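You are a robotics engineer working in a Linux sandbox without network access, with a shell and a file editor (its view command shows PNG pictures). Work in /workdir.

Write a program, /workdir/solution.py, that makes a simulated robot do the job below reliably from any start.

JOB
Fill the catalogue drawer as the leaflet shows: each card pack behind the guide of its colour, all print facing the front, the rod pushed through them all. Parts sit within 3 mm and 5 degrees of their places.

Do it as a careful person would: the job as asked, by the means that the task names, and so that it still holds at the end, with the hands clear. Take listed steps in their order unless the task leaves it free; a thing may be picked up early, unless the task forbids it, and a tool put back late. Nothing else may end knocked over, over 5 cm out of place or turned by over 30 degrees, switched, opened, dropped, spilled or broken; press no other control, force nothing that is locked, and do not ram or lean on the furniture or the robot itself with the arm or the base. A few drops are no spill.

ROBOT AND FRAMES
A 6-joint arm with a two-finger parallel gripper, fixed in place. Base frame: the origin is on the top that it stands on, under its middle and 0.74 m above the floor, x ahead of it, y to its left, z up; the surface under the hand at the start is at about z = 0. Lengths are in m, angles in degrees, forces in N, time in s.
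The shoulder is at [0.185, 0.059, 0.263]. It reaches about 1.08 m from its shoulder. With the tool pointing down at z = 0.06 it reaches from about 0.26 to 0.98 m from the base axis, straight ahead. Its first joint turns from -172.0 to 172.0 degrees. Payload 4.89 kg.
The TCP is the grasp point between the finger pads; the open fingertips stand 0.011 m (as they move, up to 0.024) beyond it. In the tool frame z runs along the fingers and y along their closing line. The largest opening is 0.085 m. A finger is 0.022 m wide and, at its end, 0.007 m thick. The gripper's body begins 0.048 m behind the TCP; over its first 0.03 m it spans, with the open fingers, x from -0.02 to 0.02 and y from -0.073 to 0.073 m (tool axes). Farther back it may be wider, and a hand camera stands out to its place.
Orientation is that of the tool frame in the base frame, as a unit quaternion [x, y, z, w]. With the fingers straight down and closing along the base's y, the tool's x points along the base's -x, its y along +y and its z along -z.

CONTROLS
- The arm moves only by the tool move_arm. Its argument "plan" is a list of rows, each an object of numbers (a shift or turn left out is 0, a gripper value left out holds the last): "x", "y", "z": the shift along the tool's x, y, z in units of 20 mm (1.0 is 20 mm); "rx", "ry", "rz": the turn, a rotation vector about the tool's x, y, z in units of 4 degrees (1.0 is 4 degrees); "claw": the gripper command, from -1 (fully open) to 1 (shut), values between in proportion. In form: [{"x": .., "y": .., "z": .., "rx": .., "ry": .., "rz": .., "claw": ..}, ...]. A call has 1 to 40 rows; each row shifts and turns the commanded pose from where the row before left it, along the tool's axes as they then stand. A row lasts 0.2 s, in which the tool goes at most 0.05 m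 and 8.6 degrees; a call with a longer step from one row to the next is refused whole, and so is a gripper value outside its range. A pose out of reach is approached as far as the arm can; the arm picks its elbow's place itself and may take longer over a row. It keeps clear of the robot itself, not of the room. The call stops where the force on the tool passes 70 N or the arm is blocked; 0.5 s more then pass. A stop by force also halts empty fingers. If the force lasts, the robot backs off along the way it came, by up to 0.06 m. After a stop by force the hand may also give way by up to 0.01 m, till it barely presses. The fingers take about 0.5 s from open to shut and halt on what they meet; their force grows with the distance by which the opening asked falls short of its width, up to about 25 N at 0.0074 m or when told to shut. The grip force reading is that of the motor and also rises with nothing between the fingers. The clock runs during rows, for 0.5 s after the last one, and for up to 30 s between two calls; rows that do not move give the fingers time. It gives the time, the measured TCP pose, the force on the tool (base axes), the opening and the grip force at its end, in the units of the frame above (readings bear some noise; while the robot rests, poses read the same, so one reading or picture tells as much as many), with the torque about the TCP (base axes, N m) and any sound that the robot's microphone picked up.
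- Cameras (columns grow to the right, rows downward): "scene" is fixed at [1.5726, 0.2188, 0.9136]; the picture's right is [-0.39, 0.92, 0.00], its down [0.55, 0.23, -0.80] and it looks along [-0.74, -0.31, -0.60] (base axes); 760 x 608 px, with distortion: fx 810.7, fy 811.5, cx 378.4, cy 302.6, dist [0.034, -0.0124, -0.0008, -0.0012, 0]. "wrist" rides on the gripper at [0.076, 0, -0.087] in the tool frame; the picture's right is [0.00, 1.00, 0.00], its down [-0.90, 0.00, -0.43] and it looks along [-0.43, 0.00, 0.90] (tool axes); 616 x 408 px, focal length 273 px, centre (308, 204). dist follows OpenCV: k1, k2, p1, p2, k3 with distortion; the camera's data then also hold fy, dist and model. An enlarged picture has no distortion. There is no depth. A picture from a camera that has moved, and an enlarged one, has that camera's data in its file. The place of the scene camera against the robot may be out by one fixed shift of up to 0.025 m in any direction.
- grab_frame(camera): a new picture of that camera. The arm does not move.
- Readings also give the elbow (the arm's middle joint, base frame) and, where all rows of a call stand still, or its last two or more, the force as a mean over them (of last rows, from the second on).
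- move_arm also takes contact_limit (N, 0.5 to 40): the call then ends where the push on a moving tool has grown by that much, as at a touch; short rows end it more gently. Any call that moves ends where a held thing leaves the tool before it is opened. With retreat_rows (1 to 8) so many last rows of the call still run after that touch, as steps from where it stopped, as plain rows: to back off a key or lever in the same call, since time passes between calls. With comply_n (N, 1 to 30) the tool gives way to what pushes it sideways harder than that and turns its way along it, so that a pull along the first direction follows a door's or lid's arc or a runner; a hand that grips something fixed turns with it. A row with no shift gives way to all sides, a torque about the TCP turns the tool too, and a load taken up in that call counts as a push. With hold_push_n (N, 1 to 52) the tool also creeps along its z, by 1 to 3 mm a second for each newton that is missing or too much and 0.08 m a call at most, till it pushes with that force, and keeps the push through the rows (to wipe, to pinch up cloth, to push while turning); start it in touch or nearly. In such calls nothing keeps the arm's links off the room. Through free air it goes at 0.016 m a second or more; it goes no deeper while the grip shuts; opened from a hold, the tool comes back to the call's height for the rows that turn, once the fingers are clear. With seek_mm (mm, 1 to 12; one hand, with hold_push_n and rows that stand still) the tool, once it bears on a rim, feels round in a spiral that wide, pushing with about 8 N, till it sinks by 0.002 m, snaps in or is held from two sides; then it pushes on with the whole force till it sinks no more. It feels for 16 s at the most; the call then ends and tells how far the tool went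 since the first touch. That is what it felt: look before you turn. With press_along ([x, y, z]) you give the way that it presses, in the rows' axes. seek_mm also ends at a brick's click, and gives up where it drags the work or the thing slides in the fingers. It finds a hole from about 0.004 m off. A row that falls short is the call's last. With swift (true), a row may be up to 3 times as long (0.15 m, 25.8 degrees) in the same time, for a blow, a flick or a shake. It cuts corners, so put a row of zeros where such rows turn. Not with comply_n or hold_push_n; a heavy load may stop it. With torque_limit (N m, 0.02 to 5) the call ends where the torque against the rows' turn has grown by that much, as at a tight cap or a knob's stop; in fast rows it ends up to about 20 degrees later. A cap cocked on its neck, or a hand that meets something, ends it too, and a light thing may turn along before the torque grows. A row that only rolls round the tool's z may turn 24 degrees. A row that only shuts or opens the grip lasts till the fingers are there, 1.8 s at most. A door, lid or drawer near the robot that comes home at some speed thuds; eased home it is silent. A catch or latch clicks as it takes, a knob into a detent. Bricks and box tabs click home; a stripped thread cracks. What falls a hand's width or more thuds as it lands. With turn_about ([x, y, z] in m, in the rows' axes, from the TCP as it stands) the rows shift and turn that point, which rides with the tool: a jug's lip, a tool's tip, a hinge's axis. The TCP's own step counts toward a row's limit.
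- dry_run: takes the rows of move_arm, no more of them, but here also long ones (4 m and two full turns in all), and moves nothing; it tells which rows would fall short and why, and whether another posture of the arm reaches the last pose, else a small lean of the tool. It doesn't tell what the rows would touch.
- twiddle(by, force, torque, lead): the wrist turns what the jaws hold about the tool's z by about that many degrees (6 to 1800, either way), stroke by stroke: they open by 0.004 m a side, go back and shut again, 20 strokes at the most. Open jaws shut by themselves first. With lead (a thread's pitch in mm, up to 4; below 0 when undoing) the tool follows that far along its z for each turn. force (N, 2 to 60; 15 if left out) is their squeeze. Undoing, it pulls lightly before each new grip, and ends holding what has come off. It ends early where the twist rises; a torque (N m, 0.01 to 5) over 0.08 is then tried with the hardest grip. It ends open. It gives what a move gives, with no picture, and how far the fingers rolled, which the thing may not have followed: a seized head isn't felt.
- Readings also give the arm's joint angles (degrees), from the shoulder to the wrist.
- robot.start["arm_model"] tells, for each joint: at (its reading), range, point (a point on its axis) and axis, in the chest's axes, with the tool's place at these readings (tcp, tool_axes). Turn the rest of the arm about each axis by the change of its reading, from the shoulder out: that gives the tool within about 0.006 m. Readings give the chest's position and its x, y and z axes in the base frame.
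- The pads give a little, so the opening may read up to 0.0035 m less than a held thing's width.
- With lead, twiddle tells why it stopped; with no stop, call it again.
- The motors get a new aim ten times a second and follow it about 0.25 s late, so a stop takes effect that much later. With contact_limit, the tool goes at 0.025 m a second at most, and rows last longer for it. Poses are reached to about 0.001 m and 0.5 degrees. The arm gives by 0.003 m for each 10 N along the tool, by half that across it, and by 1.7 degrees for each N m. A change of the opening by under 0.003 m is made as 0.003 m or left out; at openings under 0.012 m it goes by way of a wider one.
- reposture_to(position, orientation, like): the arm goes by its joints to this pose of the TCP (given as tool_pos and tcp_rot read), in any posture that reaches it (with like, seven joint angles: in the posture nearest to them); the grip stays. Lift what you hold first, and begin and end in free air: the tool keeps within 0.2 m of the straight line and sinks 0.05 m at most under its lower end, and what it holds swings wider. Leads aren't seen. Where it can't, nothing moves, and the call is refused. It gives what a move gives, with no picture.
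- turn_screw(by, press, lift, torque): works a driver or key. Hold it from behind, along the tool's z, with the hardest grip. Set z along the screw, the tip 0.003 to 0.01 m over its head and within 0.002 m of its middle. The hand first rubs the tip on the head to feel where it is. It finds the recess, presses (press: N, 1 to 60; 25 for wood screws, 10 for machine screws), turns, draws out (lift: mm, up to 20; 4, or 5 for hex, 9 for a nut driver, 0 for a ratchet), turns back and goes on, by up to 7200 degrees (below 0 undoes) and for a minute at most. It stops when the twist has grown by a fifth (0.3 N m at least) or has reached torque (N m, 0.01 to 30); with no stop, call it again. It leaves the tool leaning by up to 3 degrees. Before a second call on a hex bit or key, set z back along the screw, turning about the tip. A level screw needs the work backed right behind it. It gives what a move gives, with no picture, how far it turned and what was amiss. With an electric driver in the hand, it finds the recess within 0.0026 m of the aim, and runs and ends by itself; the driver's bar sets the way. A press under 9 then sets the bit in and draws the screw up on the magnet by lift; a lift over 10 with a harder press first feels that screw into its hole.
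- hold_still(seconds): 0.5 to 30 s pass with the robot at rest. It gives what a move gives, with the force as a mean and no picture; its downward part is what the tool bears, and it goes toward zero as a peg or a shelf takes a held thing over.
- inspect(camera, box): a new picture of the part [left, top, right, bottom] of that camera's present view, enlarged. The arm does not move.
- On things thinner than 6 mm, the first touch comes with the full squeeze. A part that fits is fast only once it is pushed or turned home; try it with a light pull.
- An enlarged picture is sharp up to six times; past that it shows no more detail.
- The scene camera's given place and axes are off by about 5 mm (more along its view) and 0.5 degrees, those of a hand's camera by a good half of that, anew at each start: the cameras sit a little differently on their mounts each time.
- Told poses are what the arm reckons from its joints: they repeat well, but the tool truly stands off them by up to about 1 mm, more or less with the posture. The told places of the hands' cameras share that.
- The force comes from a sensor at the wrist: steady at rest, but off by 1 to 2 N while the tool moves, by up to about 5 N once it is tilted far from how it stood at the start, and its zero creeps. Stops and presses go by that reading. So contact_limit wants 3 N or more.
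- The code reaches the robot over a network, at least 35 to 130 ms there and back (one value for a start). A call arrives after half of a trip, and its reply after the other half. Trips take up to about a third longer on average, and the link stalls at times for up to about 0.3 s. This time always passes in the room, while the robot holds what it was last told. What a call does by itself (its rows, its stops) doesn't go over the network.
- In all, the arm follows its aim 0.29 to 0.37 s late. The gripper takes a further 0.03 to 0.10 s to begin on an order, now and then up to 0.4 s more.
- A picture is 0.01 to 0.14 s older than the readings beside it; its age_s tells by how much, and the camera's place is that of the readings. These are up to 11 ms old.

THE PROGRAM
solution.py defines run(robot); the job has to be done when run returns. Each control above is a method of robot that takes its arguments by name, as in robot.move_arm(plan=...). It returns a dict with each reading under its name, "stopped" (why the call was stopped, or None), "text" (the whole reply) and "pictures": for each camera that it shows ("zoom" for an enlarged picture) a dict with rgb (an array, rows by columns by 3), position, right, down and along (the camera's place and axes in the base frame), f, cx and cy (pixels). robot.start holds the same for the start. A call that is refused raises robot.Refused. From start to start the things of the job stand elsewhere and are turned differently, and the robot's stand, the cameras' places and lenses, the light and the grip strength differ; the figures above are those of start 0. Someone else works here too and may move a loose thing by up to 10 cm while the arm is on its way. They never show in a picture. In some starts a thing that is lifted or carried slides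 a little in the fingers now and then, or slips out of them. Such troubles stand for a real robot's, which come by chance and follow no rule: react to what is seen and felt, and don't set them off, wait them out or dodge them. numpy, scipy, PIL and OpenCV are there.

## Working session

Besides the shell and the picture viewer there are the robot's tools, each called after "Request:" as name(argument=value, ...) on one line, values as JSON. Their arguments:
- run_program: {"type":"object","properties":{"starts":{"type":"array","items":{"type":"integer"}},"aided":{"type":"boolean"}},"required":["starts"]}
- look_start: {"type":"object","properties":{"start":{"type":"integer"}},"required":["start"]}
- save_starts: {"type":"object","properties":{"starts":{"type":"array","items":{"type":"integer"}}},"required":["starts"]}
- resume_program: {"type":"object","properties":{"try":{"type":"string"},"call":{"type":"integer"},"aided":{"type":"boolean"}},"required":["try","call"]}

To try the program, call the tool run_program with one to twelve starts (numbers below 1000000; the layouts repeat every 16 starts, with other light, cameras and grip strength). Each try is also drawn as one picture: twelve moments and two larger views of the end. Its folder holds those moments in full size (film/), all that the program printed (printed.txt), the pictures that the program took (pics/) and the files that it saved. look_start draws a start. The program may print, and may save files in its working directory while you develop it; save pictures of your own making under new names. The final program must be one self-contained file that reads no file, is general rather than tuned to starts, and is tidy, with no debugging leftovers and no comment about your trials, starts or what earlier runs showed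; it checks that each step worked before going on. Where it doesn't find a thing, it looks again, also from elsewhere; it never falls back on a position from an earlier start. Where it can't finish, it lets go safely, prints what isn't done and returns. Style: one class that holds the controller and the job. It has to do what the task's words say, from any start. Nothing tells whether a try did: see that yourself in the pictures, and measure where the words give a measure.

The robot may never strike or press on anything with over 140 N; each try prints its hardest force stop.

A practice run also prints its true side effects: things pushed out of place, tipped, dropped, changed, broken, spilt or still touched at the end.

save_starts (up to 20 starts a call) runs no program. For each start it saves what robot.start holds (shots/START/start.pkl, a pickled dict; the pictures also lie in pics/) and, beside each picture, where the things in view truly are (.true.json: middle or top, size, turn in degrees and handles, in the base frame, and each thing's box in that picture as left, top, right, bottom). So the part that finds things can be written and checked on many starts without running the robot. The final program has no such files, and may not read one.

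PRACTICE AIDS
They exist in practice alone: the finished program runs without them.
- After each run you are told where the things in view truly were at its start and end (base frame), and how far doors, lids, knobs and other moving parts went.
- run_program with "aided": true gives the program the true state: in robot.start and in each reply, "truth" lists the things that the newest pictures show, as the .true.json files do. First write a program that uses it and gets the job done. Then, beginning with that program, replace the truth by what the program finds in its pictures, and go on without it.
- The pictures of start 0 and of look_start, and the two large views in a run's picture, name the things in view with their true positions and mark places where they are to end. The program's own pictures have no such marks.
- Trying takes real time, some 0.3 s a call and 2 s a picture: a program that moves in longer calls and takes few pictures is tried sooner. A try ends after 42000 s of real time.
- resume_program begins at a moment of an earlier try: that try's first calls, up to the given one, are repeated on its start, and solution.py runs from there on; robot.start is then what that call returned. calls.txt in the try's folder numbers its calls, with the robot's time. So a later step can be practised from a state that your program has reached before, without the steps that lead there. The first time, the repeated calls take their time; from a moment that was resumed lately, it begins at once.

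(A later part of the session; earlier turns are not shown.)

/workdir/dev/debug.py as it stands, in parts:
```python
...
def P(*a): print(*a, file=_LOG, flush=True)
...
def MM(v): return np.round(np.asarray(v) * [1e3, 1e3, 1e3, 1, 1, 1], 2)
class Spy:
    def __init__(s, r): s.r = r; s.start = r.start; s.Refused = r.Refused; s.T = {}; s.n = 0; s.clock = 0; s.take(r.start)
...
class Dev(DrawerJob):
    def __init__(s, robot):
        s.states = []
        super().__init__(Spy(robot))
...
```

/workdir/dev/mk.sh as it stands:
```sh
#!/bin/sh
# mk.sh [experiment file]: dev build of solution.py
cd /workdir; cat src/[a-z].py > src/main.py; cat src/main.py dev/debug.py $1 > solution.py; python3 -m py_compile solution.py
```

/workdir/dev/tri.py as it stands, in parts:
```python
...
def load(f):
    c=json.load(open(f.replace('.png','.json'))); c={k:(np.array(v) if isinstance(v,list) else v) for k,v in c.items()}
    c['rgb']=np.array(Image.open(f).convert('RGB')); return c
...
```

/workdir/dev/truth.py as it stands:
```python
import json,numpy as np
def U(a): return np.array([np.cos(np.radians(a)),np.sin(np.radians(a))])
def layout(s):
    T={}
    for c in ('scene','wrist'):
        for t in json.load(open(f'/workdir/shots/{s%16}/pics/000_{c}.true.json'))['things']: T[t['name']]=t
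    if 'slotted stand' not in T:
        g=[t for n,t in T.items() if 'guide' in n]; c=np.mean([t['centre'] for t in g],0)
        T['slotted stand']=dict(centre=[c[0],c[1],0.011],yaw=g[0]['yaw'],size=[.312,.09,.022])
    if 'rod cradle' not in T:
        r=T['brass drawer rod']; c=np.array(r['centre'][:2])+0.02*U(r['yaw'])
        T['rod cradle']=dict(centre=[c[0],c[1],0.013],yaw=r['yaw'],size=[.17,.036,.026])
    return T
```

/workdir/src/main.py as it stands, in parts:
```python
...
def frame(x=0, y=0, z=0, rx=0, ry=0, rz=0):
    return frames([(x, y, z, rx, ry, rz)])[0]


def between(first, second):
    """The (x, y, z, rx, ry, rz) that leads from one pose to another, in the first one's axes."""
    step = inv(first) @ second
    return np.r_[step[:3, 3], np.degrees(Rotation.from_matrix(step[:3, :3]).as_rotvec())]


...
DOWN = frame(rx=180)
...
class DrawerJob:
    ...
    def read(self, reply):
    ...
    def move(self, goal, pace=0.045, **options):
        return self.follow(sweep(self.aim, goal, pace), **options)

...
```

```bash
cd /workdir; sed -n '/locate_pack/,$p' runs/009_start8/log.txt | grep -v '^>' | sed 's/ cpu.*//; s/{.contact_limit.: /{/; s/  */ /g' | cut -c1-150 | head -118
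```

```text
 #25 t=46 move 16 p=[ 768.5 -218.7 180. ] w=85.3 F=[-1.0, -0.2, -0.5] M=[0.01, -0.14, 0.01] 
 #27 t=48 move 7 p=[ 811.4 -360.9 180.5] w=85.3 F=[-0.6, -0.4, -0.3] M=[0.06, -0.07, 0.01] 
measure orange pack pics [26, 28] match 0.98 moved [ 0.78 0.73 0.46 0.06 -0.01 -0.08] ERR [-0.6 -0.3 -0. ] yaw -0.3 tilt 0
ink orange pack [[0.51, nan], [nan, 0.02]]
facing orange pack ERR [-0.6 -0.3 -0. ] yaw -0.3 tilt 0
GRASP [ 0. 0. 63.] [ 0. -0. -1.] 1.0
 #29 t=50 move 1 p=[ 811.6 -360.6 180.5] w=34.5 F=[-0.7, -0.2, -0.3] M=[0.04, -0.07, 0.01] 
 #30 t=56 move 26 p=[ 855.2 -262.5 128.2] w=34.5 F=[-0.7, -0.7, -0.1] M=[0.11, -0.08, 0.0] 
measure orange pack pics [31] match 0.98 moved [-0.34 -0.09 0.07 -0. -0.01 0.03] ERR [-0.3 -0.1 0. ] yaw -0.2 tilt 0
 #32 t=58 move 9 {4} p=[ 854.9 -262.6 88.4] w=34.5 F=[-0.1, -0.2, 0.3] M=[0.04, -0.02, 0.01] 
 #33 t=60 move 1 p=[ 854.8 -262.6 88.5] w=24.0 F=[0.3, -0.1, 0.1] M=[0.03, 0.08, 0.02] 
 #34 t=61 move 5 p=[ 854.7 -262.7 114.3] w=24.0 F=[-0.2, -0.2, -2.6] M=[0.03, -0.03, -0.01] 
 #35 t=63 move 7 p=[ 855.5 -262.4 215.5] w=24.0 F=[-0.7, 0.0, -1.7] M=[0.01, -0.09, 0.0] 
 #36 t=66 move 12 p=[ 523. -327.6 201.4] w=24.0 F=[-0.2, -0.5, -1.7] M=[0.08, -0.03, 0.0] 
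measure drawer pics [37, 38] match 0.88 moved [ 0.32 -0.01 0.06 0.01 -0.04 -0.02] ERR [0.3 0.2 0.1] yaw -0.4 tilt 0
measure orange pack pics [38, 39] match 0.86 moved [-0.37 0.36 -0.84 0.63 -0.04 0.12] ERR [-0.1 -0.4 0.3] yaw -0.3 tilt 1
HOLD orange pack tool in part [ 0.43 -0.6 -87.63 -0.63 -0.04 0.12] vs seat [ -0.05 -2.19 106.77 0.66 -0.19 0.1 ]
 #40 t=70 move 10 {4} p=[ 525.1 -327.3 152.5] w=24.0 F=[-0.8, -0.2, -1.5] M=[0.04, -0.12, 0.02] 
 feel True vs seat [-0.63 -0.84 57.88 0.14 0.27 0.1 ]
measure drawer pics [41, 42] match 0.87 moved [-0.12 -0.07 0.15 0. -0.02 -0. ] ERR [0.4 0.3 0.2] yaw -0.4 tilt 0
measure orange pack pics [42, 43] match 0.86 moved [ 0.01 0.18 -0.09 -0. -0.01 -0.07] ERR [-0.4 0.3 0.3] yaw -0.3 tilt 0
HOLD orange pack tool in part [ 0.44 -0.42 -87.72 -0.63 -0.05 0.05] vs seat [-0.57 -0.75 57.66 0.11 0.26 0.04]
 #44 t=72 move 4 {4} p=[ 525.1 -327.8 143.6] w=24.0 F=[-0.3, -0.9, -1.0] M=[0.13, -0.05, 0.0] 
 feel True vs seat [ 0.79 -0.81 48.76 0.14 -0.32 0.04]
 #45 t=76 move 16 {4} p=[ 525.3 -328.2 94.2] w=24.0 F=[-0.8, -0.9, 0.4] M=[0.19, 0.01, 0.05] 
 feel True vs seat [ 0.97 -0.65 -0.64 0.15 -0.15 0.04]
 #46 t=77 move 1 p=[ 525.7 -328.2 93.3] w=28.5 F=[0.1, -0.2, 0.1] M=[0.05, 0.01, 0.0] 
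 #47 t=79 move 4 p=[ 525.5 -327.9 122.5] w=28.5 F=[-0.7, -0.6, -0.4] M=[0.11, -0.1, -0.02] 
 #48 t=80 move 5 p=[ 525.7 -327.7 199.1] w=28.5 F=[-0.5, -0.6, -0.6] M=[0.07, -0.07, 0.0] 
measure drawer pics [49, 50] match 0.87 moved [-0.2 0.03 0.09 0.01 -0. 0.01] ERR [0.6 0.3 0.1] yaw -0.4 tilt 0
measure orange pack pics [49, 50] match 0.94 moved [ 0.62 -1.06 -0.44 -0.3 0.13 0.05] ERR [-0. 0.2 0.1] yaw -0.3 tilt 0
PLACED orange pack [ 0.62 -1.06 -0.44 -0.3 0.13 0.05]
GRASP [42.5 0. 80. ] [ 0. 0. -1.] -1.0
 #51 t=82 move 1 p=[ 525.7 -327.8 198.9] w=13.2 F=[-0.1, -0.1, -0.4] M=[0.0, -0.02, 0.0] 
 #52 t=90 move 36 p=[ 119.2 -323.7 148.6] w=13.2 F=[0.0, -0.3, -0.6] M=[0.05, 0.01, 0.0] 
measure orange guide pics [53] match 0.90 moved [-0.39 0.41 0.19 0.35 -0.01 -0.02] ERR [ 0.8 -0.4 0.5] yaw 0.2 tilt 0
 #54 t=92 move 7 {4} p=[ 119.9 -323.7 109.1] w=13.2 F=[-0.4, 0.0, 0.1] M=[0.0, -0.05, 0.01] 
 #55 t=94 move 1 p=[ 119.9 -323.6 109.1] w=2.7 F=[0.1, -0.2, 0.3] M=[0.09, 0.0, 0.03] 
 #56 t=95 move 5 p=[ 120.2 -323.6 133.7] w=2.7 F=[-0.9, -0.4, -1.3] M=[0.06, -0.1, 0.01] 
 #57 t=97 move 6 p=[ 120.7 -323.3 233.3] w=2.7 F=[-0.8, -0.4, -0.4] M=[0.06, -0.1, 0.01] 
 #58 t=100 move 14 p=[ 518.5 -371. 218.8] w=2.7 F=[-0.6, -0.1, -0.9] M=[0.0, -0.09, 0.0] 
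measure drawer pics [59, 60] match 0.89 moved [-0.35 0.11 0.23 0.02 -0. 0.04] ERR [1. 0.3 0.2] yaw -0.3 tilt 0
measure orange guide pics [60, 61] match 0.83 moved [0.95 0.57 1.34 0.25 0.19 0.01] ERR [0.5 0.5 1.2] yaw -0.3 tilt 0
HOLD orange guide tool in part [ -41.21 -0.13 -102.6 0.25 -0.19 0.01] vs seat [ 0.42 0.71 109. 0.23 0.05 0.03]
 #62 t=104 move 11 {4} p=[ 517.9 -369.8 166.8] w=2.7 F=[-0.3, -0.5, 0.3] M=[0.06, -0.04, 0.0] 
 feel True vs seat [-0.89 0.43 57. 0.23 0.05 -0.06]
measure drawer pics [63, 64] match 0.89 moved [ 0.08 -0.2 0.17 -0.01 0.01 -0.03] ERR [0.8 0.4 0.2] yaw -0.4 tilt 0
measure orange guide pics [64, 65] match 0.82 moved [-0.14 -0.07 -0.4 0.09 -0.01 0.06] ERR [ 0.8 -0.2 0.8] yaw -0.3 tilt 0
HOLD orange guide tool in part [ -41.37 0.07 -102.99 0.34 -0.18 0.06] vs seat [-0.89 0.44 56.64 0.32 0.01 0.03]
 #66 t=106 move 3 {4} p=[ 518.2 -370.9 162.3] w=2.7 F=[-0.6, -0.5, -0.3] M=[0.06, -0.08, 0.02] 
 feel True vs seat [ 0.32 -0.22 52.11 -0.09 -0.03 0.03]
 #67 t=107 move 2 {4} p=[ 518.8 -370.3 160. ] w=2.7 F=[-0.7, -0.5, -0.1] M=[0.07, -0.1, 0.02] 
 feel True vs seat [-0.15 0.49 49.81 -0.09 -0.03 0.03]
 #68 t=108 move 2 {4} p=[ 518.4 -370.8 156.7] w=2.7 F=[-0.6, -0.3, 0.0] M=[0.03, -0.09, 0.01] 
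 feel True vs seat [ 0.26 -0.01 46.51 -0.09 -0.03 0.03]
 #69 t=110 move 7 {4} p=[ 518.1 -370.7 156. ] w=2.7 F=[-0.4, 0.3, 2.0] M=[0.07, -0.04, -0.01] stopped in row 4: the force on the tool changed by as mu
 feel False vs seat [-0.06 -0.41 45.88 -0.17 0.06 0.03]
measure drawer pics [70, 71] match 0.89 moved [ 0.21 0.1 0.13 0.01 -0.01 0.01] ERR [0.7 0.3 0.1] yaw -0.3 tilt 0
measure orange guide pics [71, 72] match 0.83 moved [ 0.08 -0.18 -0.05 0.05 0.03 0.04] ERR [ 0.3 -0.3 1. ] yaw -0.3 tilt 1
HOLD orange guide tool in part [ -41.24 0.31 -103.06 0.39 -0.2 0.1 ] vs seat [-0.04 -0.4 45.89 -0.1 0.1 0.06]
 #73 t=112 move 13 {4} p=[ 518.1 -370.6 156. ] w=2.7 F=[-0.3, 0.0, 0.5] M=[0.03, -0.01, 0.0] stopped in row 2: the force on the tool changed by as muc
 feel False vs seat [ 0.02 -0.25 45.83 -0.03 0.01 0.06]
 #74 t=113 move 1 p=[ 518.1 -370.7 156. ] w=7.3 F=[-0.4, -0.5, 0.1] M=[0.07, -0.05, 0.01] 
 #75 t=114 move 4 p=[ 518. -370.4 185.5] w=7.3 F=[-0.3, -0.3, -0.6] M=[0.04, -0.04, -0.01] 
 #76 t=116 move 2 p=[ 517.7 -370.5 200. ] w=7.3 F=[-0.7, -0.7, -1.4] M=[0.11, -0.09, -0.01] 
measure drawer pics [77, 78] match 0.84 moved [-0.07 0.05 0.13 0.01 0. -0.02] ERR [0.7 0.3 0.1] yaw -0.4 tilt 0
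measure orange guide pics [77, 78] match 0.56 moved [-1.08 3.29 -1.95 0.48 0.03 -0.01] ERR [ 4.3 -2.7 -21.8] yaw 0.6 tilt 23
measure orange guide pics [77, 78] match 0.56 moved [-2.93 0.14 -4.26 0.41 0.03 0.12] ERR [ 0.9 -1.5 -24.1] yaw 0.8 tilt 23
PLACED orange guide [-0.08 -0.07 -0.02 -0.01 0. 0.02]
 #79 t=119 move 9 p=[ 589.2 -252.2 181.3] w=7.3 F=[-1.1, -0.2, 0.2] M=[0.03, -0.14, 0.0] 
 #81 t=121 move 7 p=[ 663.9 -123.4 181.9] w=7.3 F=[-1.0, -0.7, -0.2] M=[0.11, -0.13, 0.0] 
measure white pack pics [80, 82] match 0.89 moved [-4.25 -1.65 0.6 -0.01 -0.01 -1.81] ERR [0.5 0.1 0.1] yaw 0.1 tilt 0
ink white pack [[nan, 0.36], [0.02, nan]]
facing white pack ERR [0.5 0.1 0.1] yaw 0.1 tilt 0
GRASP [ 0. 0. 63.] [ 0. -0. -1.] 1.0
 #83 t=123 move 1 p=[ 663.8 -123.6 182. ] w=34.0 F=[-0.8, -0.6, -0.1] M=[0.09, -0.11, 0.0] 
 #84 t=124 move 5 p=[ 574. -146. 128.1] w=34.0 F=[0.1, -0.1, -0.2] M=[0.03, 0.03, 0.01] 
measure white pack pics [85] match 0.97 moved [ 0.26 -0.16 0.06 -0. -0.02 0. ] ERR [0.4 0.4 0.2] yaw 0.1 tilt 0
 #86 t=127 move 9 {4} p=[ 573.8 -145.3 87.6] w=34.0 F=[-0.7, -0.7, 0.2] M=[0.09, -0.09, 0.01] 
 #87 t=128 move 1 p=[ 574. -145.5 87.7] w=24.0 F=[-0.7, 0.5, 0.3] M=[-0.04, -0.05, 0.02] 
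 #88 t=130 move 5 p=[ 574. -145.5 112.8] w=24.0 F=[-0.5, 0.1, -2.1] M=[-0.02, -0.08, 0.01] 
 #89 t=132 move 7 p=[ 573.8 -145.8 212.9] w=24.0 F=[-0.3, -0.3, -2.1] M=[0.06, -0.03, -0.01] 
 #90 t=136 move 18 p=[ 490.3 -333.9 202.5] w=24.0 F=[0.1, 0.0, -1.9] M=[0.03, 0.03, 0.01] 
measure drawer pics [91, 92] match 0.84 moved [ 0.21 0.02 0.13 0. -0.03 -0.03] ERR [0.6 0.2 0.1] yaw -0.4 tilt 0
measure white pack pics [92, 93] match 0.78 moved [-0.55 0.22 0.21 0.14 0.07 0.03] ERR [ 0.5 -0.4 1.4] yaw -0.4 tilt 0
measure white pack pics [92, 93] match 0.80 moved [-0.56 0.28 0.21 0.2 0.08 0.04] ERR [ 0.5 -0.4 1.4] yaw -0.4 tilt 0
HOLD white pack tool in part [ 0.44 -0.02 -86.59 -0.2 0.08 0.04] vs seat [ -0.95 -2.52 108.81 0.39 0.07 0.05]
 #94 t=140 move 10 {4} p=[ 492.9 -334. 151. ] w=24.0 F=[0.0, -0.4, -1.5] M=[0.07, 0.0, 0.0] 
 feel True vs seat [-0.17 -0.72 57.31 -0.11 -0.04 0.05]
measure drawer pics [95, 96] match 0.87 moved [-0.02 -0.04 0.02 -0.01 -0.01 -0.01] ERR [0.6 0.3 0. ] yaw -0.4 tilt 0
measure white pack pics [96, 97] match 0.85 moved [-0.05 -0.48 0.28 -0.3 0.07 -0.01] ERR [0.4 0.3 1.2] yaw -0.4 tilt 0
HOLD white pack tool in part [ 0.39 -0.05 -86.31 0.1 0.15 0.03] vs seat [-0.21 -1.2 57.69 -0.43 0.01 0.05]
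 #98 t=142 move 4 {4} p=[ 493.4 -334.4 149.6] w=24.0 F=[-0.7, 0.6, 0.1] M=[0.01, -0.13, 0.0] stopped in row 3: the force on the tool changed by as muc
 feel False vs seat [ 0.58 -0.34 56.28 -0.12 -0.18 0.21]
 #99 t=143 move 16 {4} p=[ 492.8 -334.4 149.2] w=24.0 F=[-0.9, 0.1, 0.0] M=[0.07, -0.15, 0.0] stopped in row 3: the force on the tool changed by as mu
 feel False vs seat [ 0.37 -0.55 55.88 0.13 -0.13 0.14]
 #100 t=144 move 1 p=[ 492.8 -334.5 149.2] w=28.5 F=[-0.5, -0.2, -0.3] M=[0.05, -0.05, 0.0] 
 #101 t=146 move 4 p=[ 492.8 -334.6 179.6] w=28.5 F=[-0.5, -0.6, -0.3] M=[0.1, -0.06, -0.01] 
 #102 t=147 move 3 p=[ 492.6 -334. 199.7] w=28.5 F=[-0.5, -0.2, -0.2] M=[0.05, -0.07, -0.01] 
measure drawer pics [103, 104] match 0.82 moved [ 0.07 0.06 0.04 -0. -0. 0.02] ERR [0.5 0.2 0. ] yaw -0.4 tilt 0
measure white pack pics [103, 104] match 0.77 moved [-0.37 -0.97 -0.21 -0.25 -0.02 0.47] ERR [-0.6 -0.5 0.3] yaw 0.1 tilt 0
measure white pack pics [103, 104] match 0.78 moved [-0.22 -1. -0.16 -0.29 -0.07 0.47] ERR [-0.6 -0.6 0.4] yaw 0.1 tilt 0
PLACED white pack [-0.22 -1. -0.16 -0.29 -0.07 0.47]
GRASP [ 0. 0. 80.] [ 0.42 -0. -0.91] 0.90630778703665
 #105 t=149 move 1 p=[ 492.7 -334.3 200.3] w=13.2 F=[-0.8, -0.4, -0.6] M=[0.08, -0.11, 0.0] 
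 #106 t=153 move 17 p=[ 12.9 -359.2 148.2] w=13.2 F=[0.7, -1.4, 0.6] M=[0.2, 0.05, -0.09] 
measure white guide pics [107] match 0.89 moved [-0.55 0.15 0.11 -0.14 -0.14 -0.09] ERR [ 1. -0.5 0.7] yaw 0.2 tilt 0
 #108 t=156 move 8 {4} p=[ 14. -360.1 107.8] w=13.2 F=[-0.4, -0.8, 0.4] M=[0.11, -0.07, -0.04] 
 #109 t=157 move 1 p=[ 14. -360. 107.8] w=3.2 F=[-0.4, -0.5, 0.5] M=[0.19, -0.11, -0.1] 
 #110 t=158 move 5 p=[ 14.1 -359.6 133.2] w=3.2 F=[-0.7, -1.3, -0.5] M=[0.18, -0.1, -0.08] 
 #111 t=160 move 7 p=[ 13.5 -360.4 233.5] w=3.2 F=[-0.8, -1.1, -0.8] M=[0.15, -0.06, -0.06] 
 #112 t=164 move 15 p=[ 475.1 -327.7 217.2] w=3.2 F=[-0.7, -1.1, -0.1] M=[0.18, -0.07, 0.04] 
measure drawer pics [113, 114] match 0.82 moved [ 0.06 -0.11 0.03 0. -0. -0.02] ERR [0.4 0.3 0. ] yaw -0.4 tilt 0
measure white guide pics [114, 115] match 0.79 moved [-0.06 0.18 -0.54 0.4 0.53 0.36] ERR [0. 0.2 1.1] yaw -0.0 tilt 1
measure white guide pics [114, 115] match 0.80 moved [-0.05 0.19 -0.55 0.42 0.51 0.39] ERR [0. 0.2 1.1] yaw 0.0 tilt 1
HOLD white guide tool in part [ -10.92 -0.63 -102.03 -0.5 25.51 0.3 ] vs seat [ 0.33 0.18 108.02 0.43 0.64 0.44]
 #116 t=168 move 11 {4} p=[ 474.8 -326.9 166.1] w=3.2 F=[-0.6, -0.7, 0.6] M=[0.17, -0.06, 0.04] 
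 feel True vs seat [ 0.28 -0.82 57.01 -0. 0.19 -0.06]
```

View /workdir/runs/009_start8/film.png

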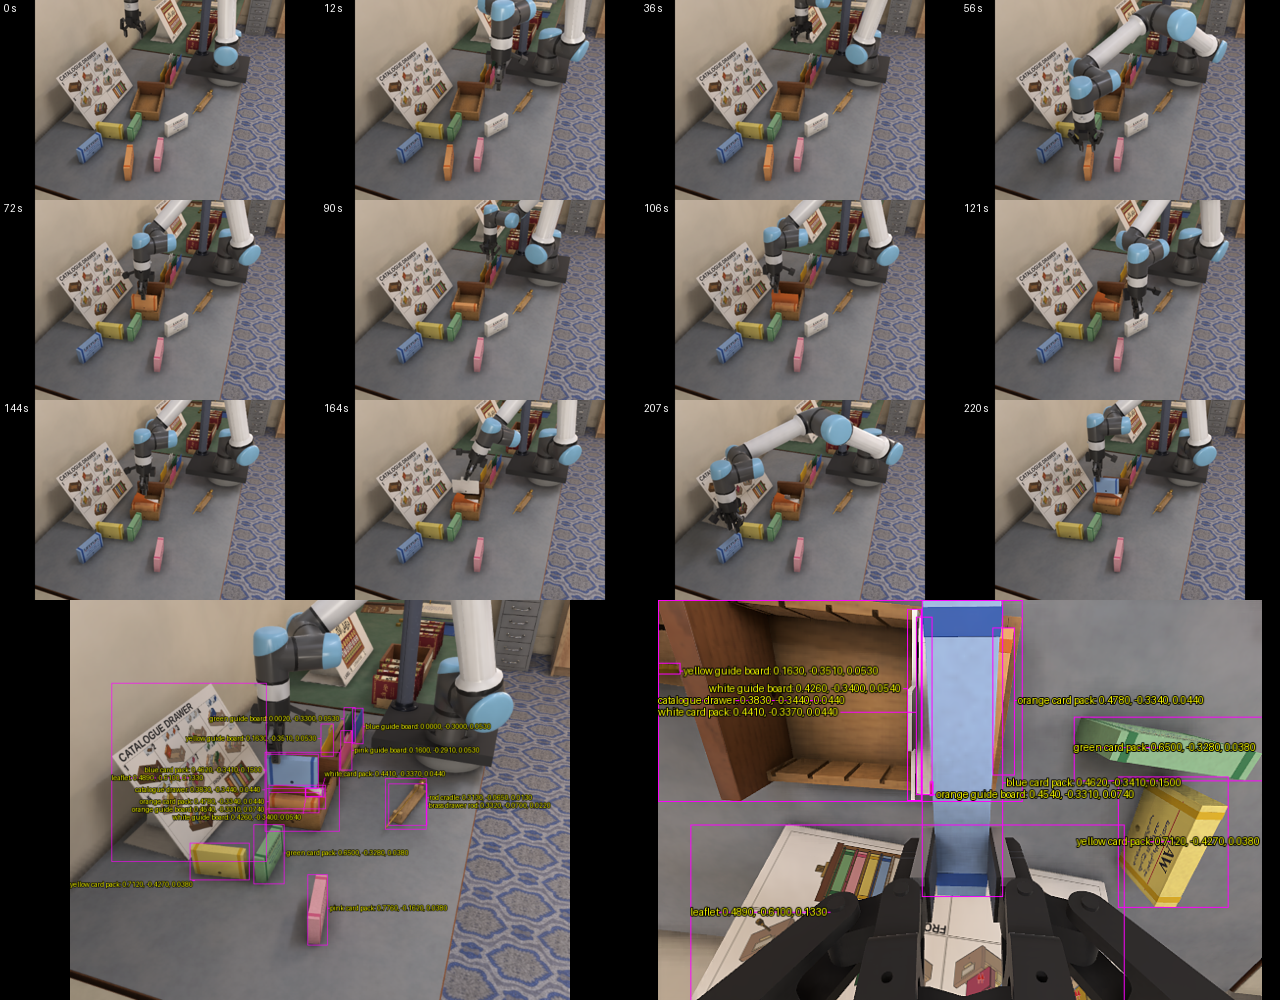

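```bash
cd /workdir && sed -n '/#116 /,$p' runs/009_start8/log.txt | grep -v '^>' | sed 's/ cpu.*//; s/{.contact_limit.: /{/; s/  */ /g' | cut -c1-140 | head -52 | grep -v ink;  grep -E 'search' runs/009_start8/log.txt | sed 's/  */ /g'| cut -c1-110 | head -4; python3 - <<'E'
import pickle
for s in pickle.load(open('/workdir/runs/009_start8/states.pkl','rb'))[-9:]: print(s['n'],s['T']['drawer']['centre'],s['T']['drawer']['yaw'],end='; ')
print(s['T']['white pack'],s['T']['white guide'])
E
```

```text
 #116 t=168 move 11 {4} p=[ 474.8 -326.9 166.1] w=3.2 F=[-0.6, -0.7, 0.6] M=[0.17, -0.06, 0.04] 
 feel True vs seat [ 0.28 -0.82 57.01 -0. 0.19 -0.06]
measure drawer pics [117, 118] match 0.88 moved [ 0. -0.07 0.07 -0.01 -0.03 0.02] ERR [0.4 0.4 0.1] yaw -0.4 tilt 0
measure white guide pics [118, 119] match 0.78 moved [-0.29 0.38 0.47 0.06 -0.04 0.11] ERR [ 0.6 -0.2 0.5] yaw 0.6 tilt 0
measure white guide pics [118, 119] match 0.79 moved [-0.42 0.5 0.5 0.11 0.04 0. ] ERR [ 0.6 -0.1 0.5] yaw 0.5 tilt 0
HOLD white guide tool in part [ -10.57 -0.33 -101.52 -0.61 25.55 0.27] vs seat [-0.07 -0.34 57.49 0.14 0.22 -0.08]
 #120 t=170 move 3 {4} p=[ 475.6 -326.1 160.8] w=3.2 F=[0.3, -0.9, 0.1] M=[0.16, 0.06, -0.02] 
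 feel True vs seat [ 0.06 0.69 52.27 0.19 -0.2 -0.14]
 #121 t=171 move 2 {4} p=[ 475.2 -326.5 158.3] w=3.2 F=[-0.2, -0.9, 0.1] M=[0.17, -0.03, 0.0] 
 feel True vs seat [-0.19 -0.79 49.72 -0.39 0.12 -0.03]
 #122 t=172 move 2 {4} p=[ 475.5 -326.6 155. ] w=3.2 F=[-0.3, -0.6, 0.3] M=[0.13, -0.03, 0.02] 
 feel True vs seat [-0.22 0.41 46.39 0.14 0.22 -0.08]
 #123 t=174 move 7 {4} p=[ 475.7 -326.6 150.2] w=3.2 F=[-0.1, -0.8, 0.8] M=[0.18, 0.0, 0.01] 
 feel True vs seat [ 0.6 0.85 41.68 0.22 -0.22 0.45]
measure drawer pics [124, 125] match 0.90 moved [ 0.13 0.07 -0.06 -0. -0.02 -0. ] ERR [ 0.3 0.3 -0.1] yaw -0.4 tilt 0
measure white guide pics [125, 126] match 0.83 moved [ 0.04 -0.43 -0.25 -0.11 0.08 -0.03] ERR [-0.5 -0.3 0.5] yaw 0.0 tilt 0
HOLD white guide tool in part [ -10.75 -0.55 -101.75 -0.49 25.63 0.26] vs seat [ 0.58 0.56 41.55 0.1 -0.13 0.42]
 #127 t=177 move 12 {4} p=[ 474.9 -326.9 109.1] w=2.7 F=[0.2, -0.5, 0.3] M=[0.16, 0.01, -0.02] 
 feel True vs seat [ 0.71 -0.27 0.45 0.1 -0.13 0.42]
 #128 t=179 move 1 p=[ 475. -326.9 109.2] w=6.0 F=[-0.2, -0.5, 1.1] M=[0.15, 0.01, 0.0] 
 #129 t=180 move 5 p=[ 475.1 -326.8 139.8] w=6.0 F=[-0.3, -1.2, 0.1] M=[0.19, -0.03, -0.01] 
 #130 t=182 move 5 p=[ 475. -326.3 200.9] w=6.0 F=[-0.7, -0.4, -0.3] M=[0.06, -0.09, 0.03] 
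measure drawer pics [131, 132] match 0.85 moved [-0. 0.07 0.01 0. 0. 0.02] ERR [0.3 0.2 0. ] yaw -0.4 tilt 0
measure white guide pics [131, 132] match 0.74 moved [ 0.34 -0.37 -0.28 0.08 0.15 -0.03] ERR [-0.4 0.4 0.7] yaw -0.4 tilt 0
measure white guide pics [131, 132] match 0.75 moved [ 0.48 -0.26 -0.26 0.14 0.14 -0.02] ERR [-0.3 0.3 0.8] yaw -0.4 tilt 0
PLACED white guide [ 0.48 -0.26 -0.26 0.14 0.14 -0.02]
 #133 t=190 move 32 p=[ 845.2 -428.6 181.3] w=6.0 F=[-0.4, -0.6, 0.0] M=[0.12, -0.05, 0.01] 
 #135 t=197 move 28 p=[ 792.4 -480.4 182.2] w=6.0 F=[-0.1, 0.0, 0.4] M=[0.0, 0.0, -0.01] 
measure blue pack pics [134, 136] match 0.93 moved [-3.49 -2.14 0.34 -0.06 -0.03 1.84] ERR [ 0.3 -0.3 -0.2] yaw -179.8 tilt 0
facing blue pack ERR [ 0.3 -0.3 -0.2] yaw 0.2 tilt 0
GRASP [37.5 0. 63. ] [ 0. 0. -1.] -1.0
 #137 t=199 move 1 p=[ 792.4 -480.4 182.1] w=34.0 F=[0.0, 0.0, 0.2] M=[0.02, 0.01, 0.0] 
 #138 t=207 move 39 p=[ 798.4 -447.6 128.5] w=34.0 F=[-0.6, -0.9, 0.2] M=[0.12, -0.08, 0.02] 
measure blue pack pics [139] match 0.98 moved [-0.2 -0.29 0.15 0. -0. -0.02] ERR [ 0.5 -0. -0. ] yaw 0.2 tilt 0
 #140 t=210 move 9 {4} p=[ 799.1 -447.7 89. ] w=34.0 F=[-0.4, -0.6, 0.2] M=[0.09, -0.03, 0.01] 
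 #141 t=211 move 1 p=[ 799.1 -447.7 89.1] w=24.0 F=[-0.4, -0.1, 0.7] M=[0.08, 0.13, 0.01] 
 #142 t=213 move 5 p=[ 798.9 -447.2 114.5] w=24.0 F=[-0.2, -0.6, -1.9] M=[0.12, 0.04, -0.01] 
 #143 t=215 move 7 p=[ 798.8 -447.3 215.4] w=24.0 F=[0.1, 0.7, -2.1] M=[-0.07, 0.08, 0.0] 
 #144 t=219 move 17 p=[ 466.9 -377.6 202.3] w=24.0 F=[6.6, -0.3, 0.2] M=[0.14, -0.62, -0.29] 
measure drawer pics [145, 146] match 0.15 moved [-2.4 -1.3 0.01 -0. -0. 0.45] ERR [53.4 -0. 0. ] yaw 6.1 tilt 0
measure drawer pics [145, 146] match 0.29 moved [-15.99 -5.74 0.17 0.01 -0. -5.2 ] ERR [65.8 7.1 0.2] yaw 0.4 tilt 0
! lower_pack: RuntimeError("the drawer isn't where it was")
Traceback (most recent call last):
 File "solution.py", line 978, in run
 try: experiment(job)
 ~~~~~~~~~~^^^^^
 File "solution.py", line 988, in experiment
 job.pick(n,g,0.024,ON_TABLE/2); job.lower_pack(); P('PLACED',n,MM(job.in_place(n)))
 ~~~~~~~~~~~~~~^^
 File "solution.py", line 969, in f
 try: r = getattr(DrawerJob, k)(s, *a, **kw)
search drawer score 0.97 at [ 435.85 -356.36 0. ] ERR [ 1.9 -10.4 0. ] yaw -1.6 tilt 0 cpu 0.2
search leaflet score 0.70 at [ 466.73 -600.65 0. ] ERR [-22.3 9.4 0. ] yaw -179.9 tilt 0 cpu 0.2
search stand score 0.97 at [ 71.12 -320.38 0. ] ERR [-10.9 4.6 -0. ] yaw -1.9 tilt 0 cpu 0.3
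search cradle score 0.96 at [315.7 -67.07 0. ] ERR [ 2.7 -2.1 0. ] yaw -0.4 tilt 0 cpu 0.4
126 [0.434, -0.346, 0.044] -168.0; 131 [0.434, -0.346, 0.044] -168.0; 132 [0.434, -0.346, 0.044] -168.0; 134 [0.434, -0.346, 0.044] -168.0; 136 [0.434, -0.346, 0.044] -168.0; 139 [0.434, -0.346, 0.044] -168.0; 145 [0.383, -0.344, 0.044] -174.0; 146 [0.383, -0.344, 0.044] -174.0; 147 [0.383, -0.344, 0.044] -174.0; {'name': 'white card pack', 'centre': [0.441, -0.337, 0.044], 'size': [0.125, 0.024, 0.075], 'yaw': -83.0, 'tilt': 1, 'foot_top_z': [0.006, 0.081]} {'name': 'white guide board', 'centre': [0.426, -0.34, 0.054], 'size': [0.134, 0.003, 0.096], 'yaw': -83.0, 'tilt': 0, 'foot_top_z': [0.006, 0.102]}
```

```bash
cd /workdir && cat > dev/x3.py <<'E'
def experiment(job):
    r=job.robot.r
    goal=frame(0.5,-0.3,0.2,rz=90)@DOWN
    job.aim=job.tool; job.move(frame(0.45,-0.3,0.33,rz=90)@DOWN); job.aim=frame(0.45,-0.3,0.33,rz=90)@DOWN; job.move(goal); cmd=goal
    def step(tag,n=1,**k):
        nonlocal cmd
        row={a:v/(4 if a[0]=='r' else 20) for a,v in k.items()}
        d=r.move_arm(plan=[row]*n); job.read(d)
        for _ in range(n): cmd=cmd@frame(**{a:v/(1 if a[0]=='r' else 1000) for a,v in k.items()})
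        P('S',tag,MM(between(goal,cmd))[:3].round(1),MM(between(cmd,job.tool)).round(1),np.array(d['joint angles'])[[0,1,3,4,5,6]])
    for i in range(2): step('0',x=0)
    for i in range(10): step('y',y=0.2)
    for i in range(6): step('-y',y=-0.2)
    for i in range(12): step('z',z=0.3)
    for i in range(2): step('0',5,x=0)
    for i in range(6): step('z1',3,z=1)
    for i in range(5): step('z.2',10,z=.2)
E
dev/mk.sh dev/x3.py
```

```text
(no output)
```

Request:
resume_program(try="009_start8", call=2)

```text
start 8: the program crashed; ended at 2 s after 0 calls; force stops 0; side effects: none; picture: runs/010_start8/film.png
truly, at the start (base frame, m): catalogue drawer middle [0.434, -0.346, 0.044], turned -168.0 degrees; green card pack middle [0.65, -0.328, 0.038], turned -177.0 degrees; green guide board middle [0.002, -0.33, 0.053], turned -177.0 degrees; pink card pack middle [0.776, -0.162, 0.038], turned -168.0 degrees; pink guide board middle [0.16, -0.291, 0.053], turned -177.0 degrees; yellow card pack middle [0.712, -0.427, 0.038], turned -81.0 degrees; yellow guide board middle [0.163, -0.351, 0.053], turned -177.0 degrees; blue card pack middle [0.835, -0.456, 0.038], turned 167.0 degrees; blue guide board middle [0.0, -0.3, 0.053], turned -177.0 degrees; white card pack middle [0.574, -0.146, 0.038], turned 146.0 degrees; white guide board middle [0.003, -0.36, 0.053], turned -177.0 degrees; orange card pack middle [0.856, -0.263, 0.038], turned -161.0 degrees; orange guide board middle [0.161, -0.321, 0.053], turned -177.0 degrees; brass drawer rod middle [0.332, -0.07, 0.022], turned 168.0 degrees; leaflet middle [0.489, -0.61, 0.133], turned 178.0 degrees; slotted stand middle [0.082, -0.325, 0.011], turned -177.0 degrees
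truly, at the end (base frame, m): catalogue drawer middle [0.434, -0.346, 0.044], turned -168.0 degrees; green card pack middle [0.65, -0.328, 0.038], turned -177.0 degrees; green guide board middle [0.002, -0.33, 0.053], turned -177.0 degrees; pink card pack middle [0.776, -0.162, 0.038], turned -168.0 degrees; pink guide board middle [0.16, -0.291, 0.053], turned -177.0 degrees; yellow card pack middle [0.712, -0.427, 0.038], turned -81.0 degrees; yellow guide board middle [0.163, -0.351, 0.053], turned -177.0 degrees; blue card pack middle [0.835, -0.456, 0.038], turned 167.0 degrees; blue guide board middle [0.0, -0.3, 0.053], turned -177.0 degrees; white card pack middle [0.574, -0.146, 0.038], turned 146.0 degrees; white guide board middle [0.003, -0.36, 0.053], turned -177.0 degrees; orange card pack middle [0.856, -0.263, 0.038], turned -161.0 degrees; orange guide board middle [0.161, -0.321, 0.053], turned -177.0 degrees; brass drawer rod middle [0.332, -0.07, 0.022], turned 168.0 degrees; leaflet middle [0.489, -0.61, 0.133], turned 178.0 degrees; slotted stand middle [0.082, -0.325, 0.011], turned -177.0 degrees
Traceback (most recent call last):
  File "solution.py", line 977, in run
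    job = Dev(robot)
  File "solution.py", line 928, in __init__
    super().__init__(Spy(robot))
    ~~~~~~~~~~~~~~~~^^^^^^^^^^^^
  File "solution.py", line 356, in __init__
    self.lenses = {name: self.as_view(name, robot.start["pictures"][name])
                                            ~~~~~~~~~~~~~~~~~~~~~~~^^^^^^
KeyError: 'wrist'
```

```bash
cd /workdir && python3 - <<'E'
s=open('dev/debug.py').read()
s=s.replace('''        super().__init__(Spy(robot))
''','''        spy = Spy(robot)
        if len(robot.start.get('pictures', {})) < 2:
            spy.start = dict(robot.start, pictures={c: robot.grab_frame(camera=c)['pictures'][c] for c in ('scene', 'wrist')})
            if 'tool_pos' not in spy.start: spy.start = dict(robot.hold_still(seconds=0.5), pictures=spy.start['pictures'])
        super().__init__(spy)
        if 'RESUME' in globals():
            import base64
            for k, v in _pickle.loads(base64.b64decode(RESUME)).items():
                if k == 'T': spy.T = v
                elif k not in ('n', 'camera', 'tool', 'opening'): setattr(s, k, v)
''')
open('dev/debug.py','w').write(s)
E
cat > dev/res.py <<'E'
# res.py run call : append the state at that picture call to solution.py
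import sys,pickle,base64
st=[s for s in pickle.load(open(f'/workdir/runs/{sys.argv[1]}/states.pkl','rb')) if s['n']==int(sys.argv[2])][0]
open('/workdir/solution.py','a').write(f"\nRESUME={base64.b64encode(pickle.dumps(st))!r}\n")
E
dev/mk.sh dev/x3.py
```

```text
(no output)
```

Request:
resume_program(try="009_start8", call=2)

```text
start 8: the program ran to its end; ended at 57 s after 47 calls; force stops 0; side effects: none; picture: runs/011_start8/film.png
truly, at the start (base frame, m): catalogue drawer middle [0.434, -0.346, 0.044], turned -168.0 degrees; green card pack middle [0.65, -0.328, 0.038], turned -177.0 degrees; green guide board middle [0.002, -0.33, 0.053], turned -177.0 degrees; pink card pack middle [0.776, -0.162, 0.038], turned -168.0 degrees; pink guide board middle [0.16, -0.291, 0.053], turned -177.0 degrees; yellow card pack middle [0.712, -0.427, 0.038], turned -81.0 degrees; yellow guide board middle [0.163, -0.351, 0.053], turned -177.0 degrees; blue card pack middle [0.835, -0.456, 0.038], turned 167.0 degrees; blue guide board middle [0.0, -0.3, 0.053], turned -177.0 degrees; white card pack middle [0.574, -0.146, 0.038], turned 146.0 degrees; white guide board middle [0.003, -0.36, 0.053], turned -177.0 degrees; orange card pack middle [0.856, -0.263, 0.038], turned -161.0 degrees; orange guide board middle [0.161, -0.321, 0.053], turned -177.0 degrees; brass drawer rod middle [0.332, -0.07, 0.022], turned 168.0 degrees; leaflet middle [0.489, -0.61, 0.133], turned 178.0 degrees; slotted stand middle [0.082, -0.325, 0.011], turned -177.0 degrees
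truly, at the end (base frame, m): catalogue drawer middle [0.434, -0.346, 0.044], turned -168.0 degrees; green card pack middle [0.65, -0.328, 0.038], turned -177.0 degrees; green guide board middle [0.002, -0.33, 0.053], turned -177.0 degrees; pink card pack middle [0.776, -0.162, 0.038], turned -168.0 degrees; pink guide board middle [0.16, -0.291, 0.053], turned -177.0 degrees; yellow card pack middle [0.712, -0.427, 0.038], turned -81.0 degrees; yellow guide board middle [0.163, -0.351, 0.053], turned -177.0 degrees; blue card pack middle [0.835, -0.456, 0.038], turned 167.0 degrees; blue guide board middle [0.0, -0.3, 0.053], turned -177.0 degrees; white card pack middle [0.574, -0.146, 0.038], turned 146.0 degrees; white guide board middle [0.003, -0.36, 0.053], turned -177.0 degrees; orange card pack middle [0.856, -0.263, 0.038], turned -161.0 degrees; orange guide board middle [0.161, -0.321, 0.053], turned -177.0 degrees; brass drawer rod middle [0.332, -0.07, 0.022], turned 168.0 degrees; leaflet middle [0.489, -0.61, 0.133], turned 178.0 degrees; rod cradle middle [0.313, -0.065, 0.013], turned 168.0 degrees
clock 7.0 calls 2 pics 0
```

```bash
cd /workdir && grep '^S' runs/011_start8/log.txt | sed 's/  */ /g'; tail -2 runs/011_start8/log.txt | cut -c1-100
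```

```text
S 0 [0. 0. 0.] [-0.2 -0.2 0. -0.1 0.1 -0. ] [-49. 13.7 112.9 126.6 89.8 41. ]
S 0 [0. 0. 0.] [-0.2 -0.2 0.1 -0.1 0.2 -0. ] [-49. 13.7 112.9 126.6 89.8 41. ]
S y [0. 0.2 0. ] [-0.2 -0.4 0. -0.1 0.1 -0. ] [-49. 13.7 112.9 126.6 89.8 41. ]
S y [0. 0.4 0. ] [-0.2 -0.6 0.1 -0.1 0.2 -0. ] [-49. 13.7 112.9 126.6 89.8 41. ]
S y [0. 0.6 0. ] [-0.2 -0.8 0. -0.1 0.2 -0. ] [-49. 13.7 112.9 126.6 89.8 41. ]
S y [0. 0.8 0. ] [ 0.3 0.1 0.2 -0.1 0.2 -0. ] [-48.8 13.8 112.8 126.6 89.8 41.1]
S y [0. 1. 0.] [ 0.3 -0.1 0.2 -0.1 0.2 -0. ] [-48.9 13.8 112.8 126.6 89.8 41.1]
S y [0. 1.2 0. ] [ 0.3 -0.3 0.2 -0.1 0.2 -0. ] [-48.9 13.8 112.8 126.6 89.8 41.1]
S y [0. 1.4 0. ] [-0.6 -0.2 0.3 -0.1 0.2 -0. ] [-48.9 13.9 112.7 126.5 89.8 41.1]
S y [0. 1.6 0. ] [-0.6 -0.4 0.2 -0.1 0.2 -0. ] [-48.9 13.9 112.7 126.5 89.8 41.1]
S y [0. 1.8 0. ] [-0.6 -0.6 0.2 -0.1 0.2 -0. ] [-48.9 13.9 112.7 126.5 89.8 41.1]
S y [0. 2. 0.] [-0.4 0.2 0.2 -0.1 0.2 -0. ] [-48.8 14. 112.6 126.5 89.8 41.2]
S -y [0. 1.8 0. ] [-0.4 0.3 0.2 -0.1 0.2 -0. ] [-48.8 14. 112.6 126.5 89.8 41.2]
S -y [0. 1.6 0. ] [-0.4 0.5 0.2 -0.1 0.2 -0. ] [-48.8 14. 112.6 126.5 89.8 41.2]
S -y [0. 1.4 0. ] [-1. -0.3 0.2 -0.1 0.2 -0. ] [-48.9 13.9 112.7 126.6 89.8 41.1]
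S -y [0. 1.2 0. ] [-1. -0.1 0.2 -0.1 0.2 -0. ] [-48.9 13.9 112.7 126.6 89.8 41.1]
S -y [0. 1. 0.] [-1. 0.1 0.2 -0.1 0.2 -0. ] [-48.9 13.9 112.7 126.6 89.8 41.1]
S -y [0. 0.8 0. ] [-1. 0.3 0.2 -0.1 0.2 -0. ] [-48.9 13.9 112.7 126.6 89.8 41.1]
S z [0. 0.8 0.3] [-1. 0.3 -0.1 -0.1 0.2 -0. ] [-48.9 13.9 112.7 126.6 89.8 41.1]
S z [0. 0.8 0.6] [-1. 0.3 -0.4 -0.1 0.2 -0. ] [-48.9 13.9 112.7 126.6 89.8 41.1]
S z [0. 0.8 0.9] [-1. 0.3 -0.7 -0.1 0.2 -0. ] [-48.9 13.9 112.7 126.6 89.8 41.1]
S z [0. 0.8 1.2] [ 0.2 0.2 0.1 -0.1 0.1 -0. ] [-48.9 13.9 112.9 126.8 89.8 41.1]
S z [0. 0.8 1.5] [ 0.2 0.2 -0.2 -0.1 0.2 -0. ] [-48.9 13.9 112.9 126.7 89.8 41.1]
S z [0. 0.8 1.8] [ 0.2 0.2 -0.5 -0.1 0.2 -0. ] [-48.9 13.9 112.9 126.7 89.8 41.1]
S z [0. 0.8 2.1] [ 0.2 0. 0.2 -0.1 0.2 -0. ] [-48.9 14. 113. 126.9 89.8 41.1]
S z [0. 0.8 2.4] [ 0.2 0. -0.2 -0.1 0.2 -0. ] [-48.9 14. 113. 126.9 89.8 41.1]
S z [0. 0.8 2.7] [ 0.2 0. -0.4 -0.1 0.2 -0. ] [-48.9 14. 113. 126.9 89.8 41.1]
S z [0. 0.8 3. ] [ 0.2 0. -0.7 -0.1 0.2 -0. ] [-48.9 14. 113. 126.9 89.8 41.1]
S z [0. 0.8 3.3] [ 0.2 0.1 0.3 -0.1 0.2 -0. ] [-48.9 14.1 113. 127.1 89.8 41.1]
S z [0. 0.8 3.6] [ 0.2 0.1 -0.1 -0.1 0.2 -0. ] [-48.9 14.1 113. 127.1 89.8 41.1]
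S 0 [0. 0.8 3.6] [ 0.2 0.1 -0.1 -0.1 0.2 -0. ] [-48.9 14.1 113. 127.1 89.8 41.1]
S 0 [0. 0.8 3.6] [ 0.2 0.1 -0.1 -0.1 0.2 -0. ] [-48.9 14.1 113. 127.1 89.8 41.1]
S z1 [0. 0.8 6.6] [ 0.1 0.1 0.3 -0.1 0.2 -0. ] [-48.9 14.4 113.2 127.6 89.8 41.1]
S z1 [0. 0.8 9.6] [ 0.2 0.2 0.1 -0.1 0.1 -0. ] [-48.9 14.7 113.4 128. 89.8 41.1]
S z1 [ 0. 0.8 12.6] [ 0.2 0.1 0.1 -0.1 0.1 -0. ] [-48.9 14.9 113.6 128.5 89.8 41.1]
S z1 [ 0. 0.8 15.6] [-0.5 -0.6 0.3 -0.1 0.2 -0. ] [-49. 15.2 113.9 129. 89.8 41. ]
S z1 [ 0. 0.8 18.6] [-0.5 -0.6 -0.6 -0.1 0.2 -0. ] [-49. 15.4 114. 129.3 89.8 41. ]
S z1 [ 0. 0.8 21.6] [-0.3 -0.7 -0.6 -0.1 0.2 -0. ] [-49. 15.7 114.2 129.8 89.8 41. ]
S z.2 [ 0. 0.8 23.6] [-0.4 -0.5 -0.3 -0.1 0.2 -0. ] [-49. 15.9 114.3 130.1 89.8 41. ]
S z.2 [ 0. 0.8 25.6] [-0.4 -0.6 -0.3 -0.1 0.2 -0. ] [-49. 16.1 114.4 130.5 89.8 41. ]
S z.2 [ 0. 0.8 27.6] [-0.5 -0.7 -0. -0.1 0.2 -0. ] [-49. 16.3 114.6 130.8 89.8 41. ]
S z.2 [ 0. 0.8 29.6] [-0.3 -0.6 -0. -0.1 0.2 -0. ] [-49. 16.5 114.7 131.1 89.8 41. ]
S z.2 [ 0. 0.8 31.6] [-0.2 -0.5 -0. -0.1 0.2 -0. ] [-49. 16.7 114.8 131.4 89.8 41. ]
S z.2 [ 0.   0.8 29.6] [-0.3 -0.6 -0.  -0.1  0.2 -0. ] [-49.   16.5 114.7 131.1  89.8  41. ]
S z.2 [ 0.   0.8 31.6] [-0.2 -0.5 -0.  -0.1  0.2 -0. ] [-49.   16.7 114.8 131.4  89.8  41. ]
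```

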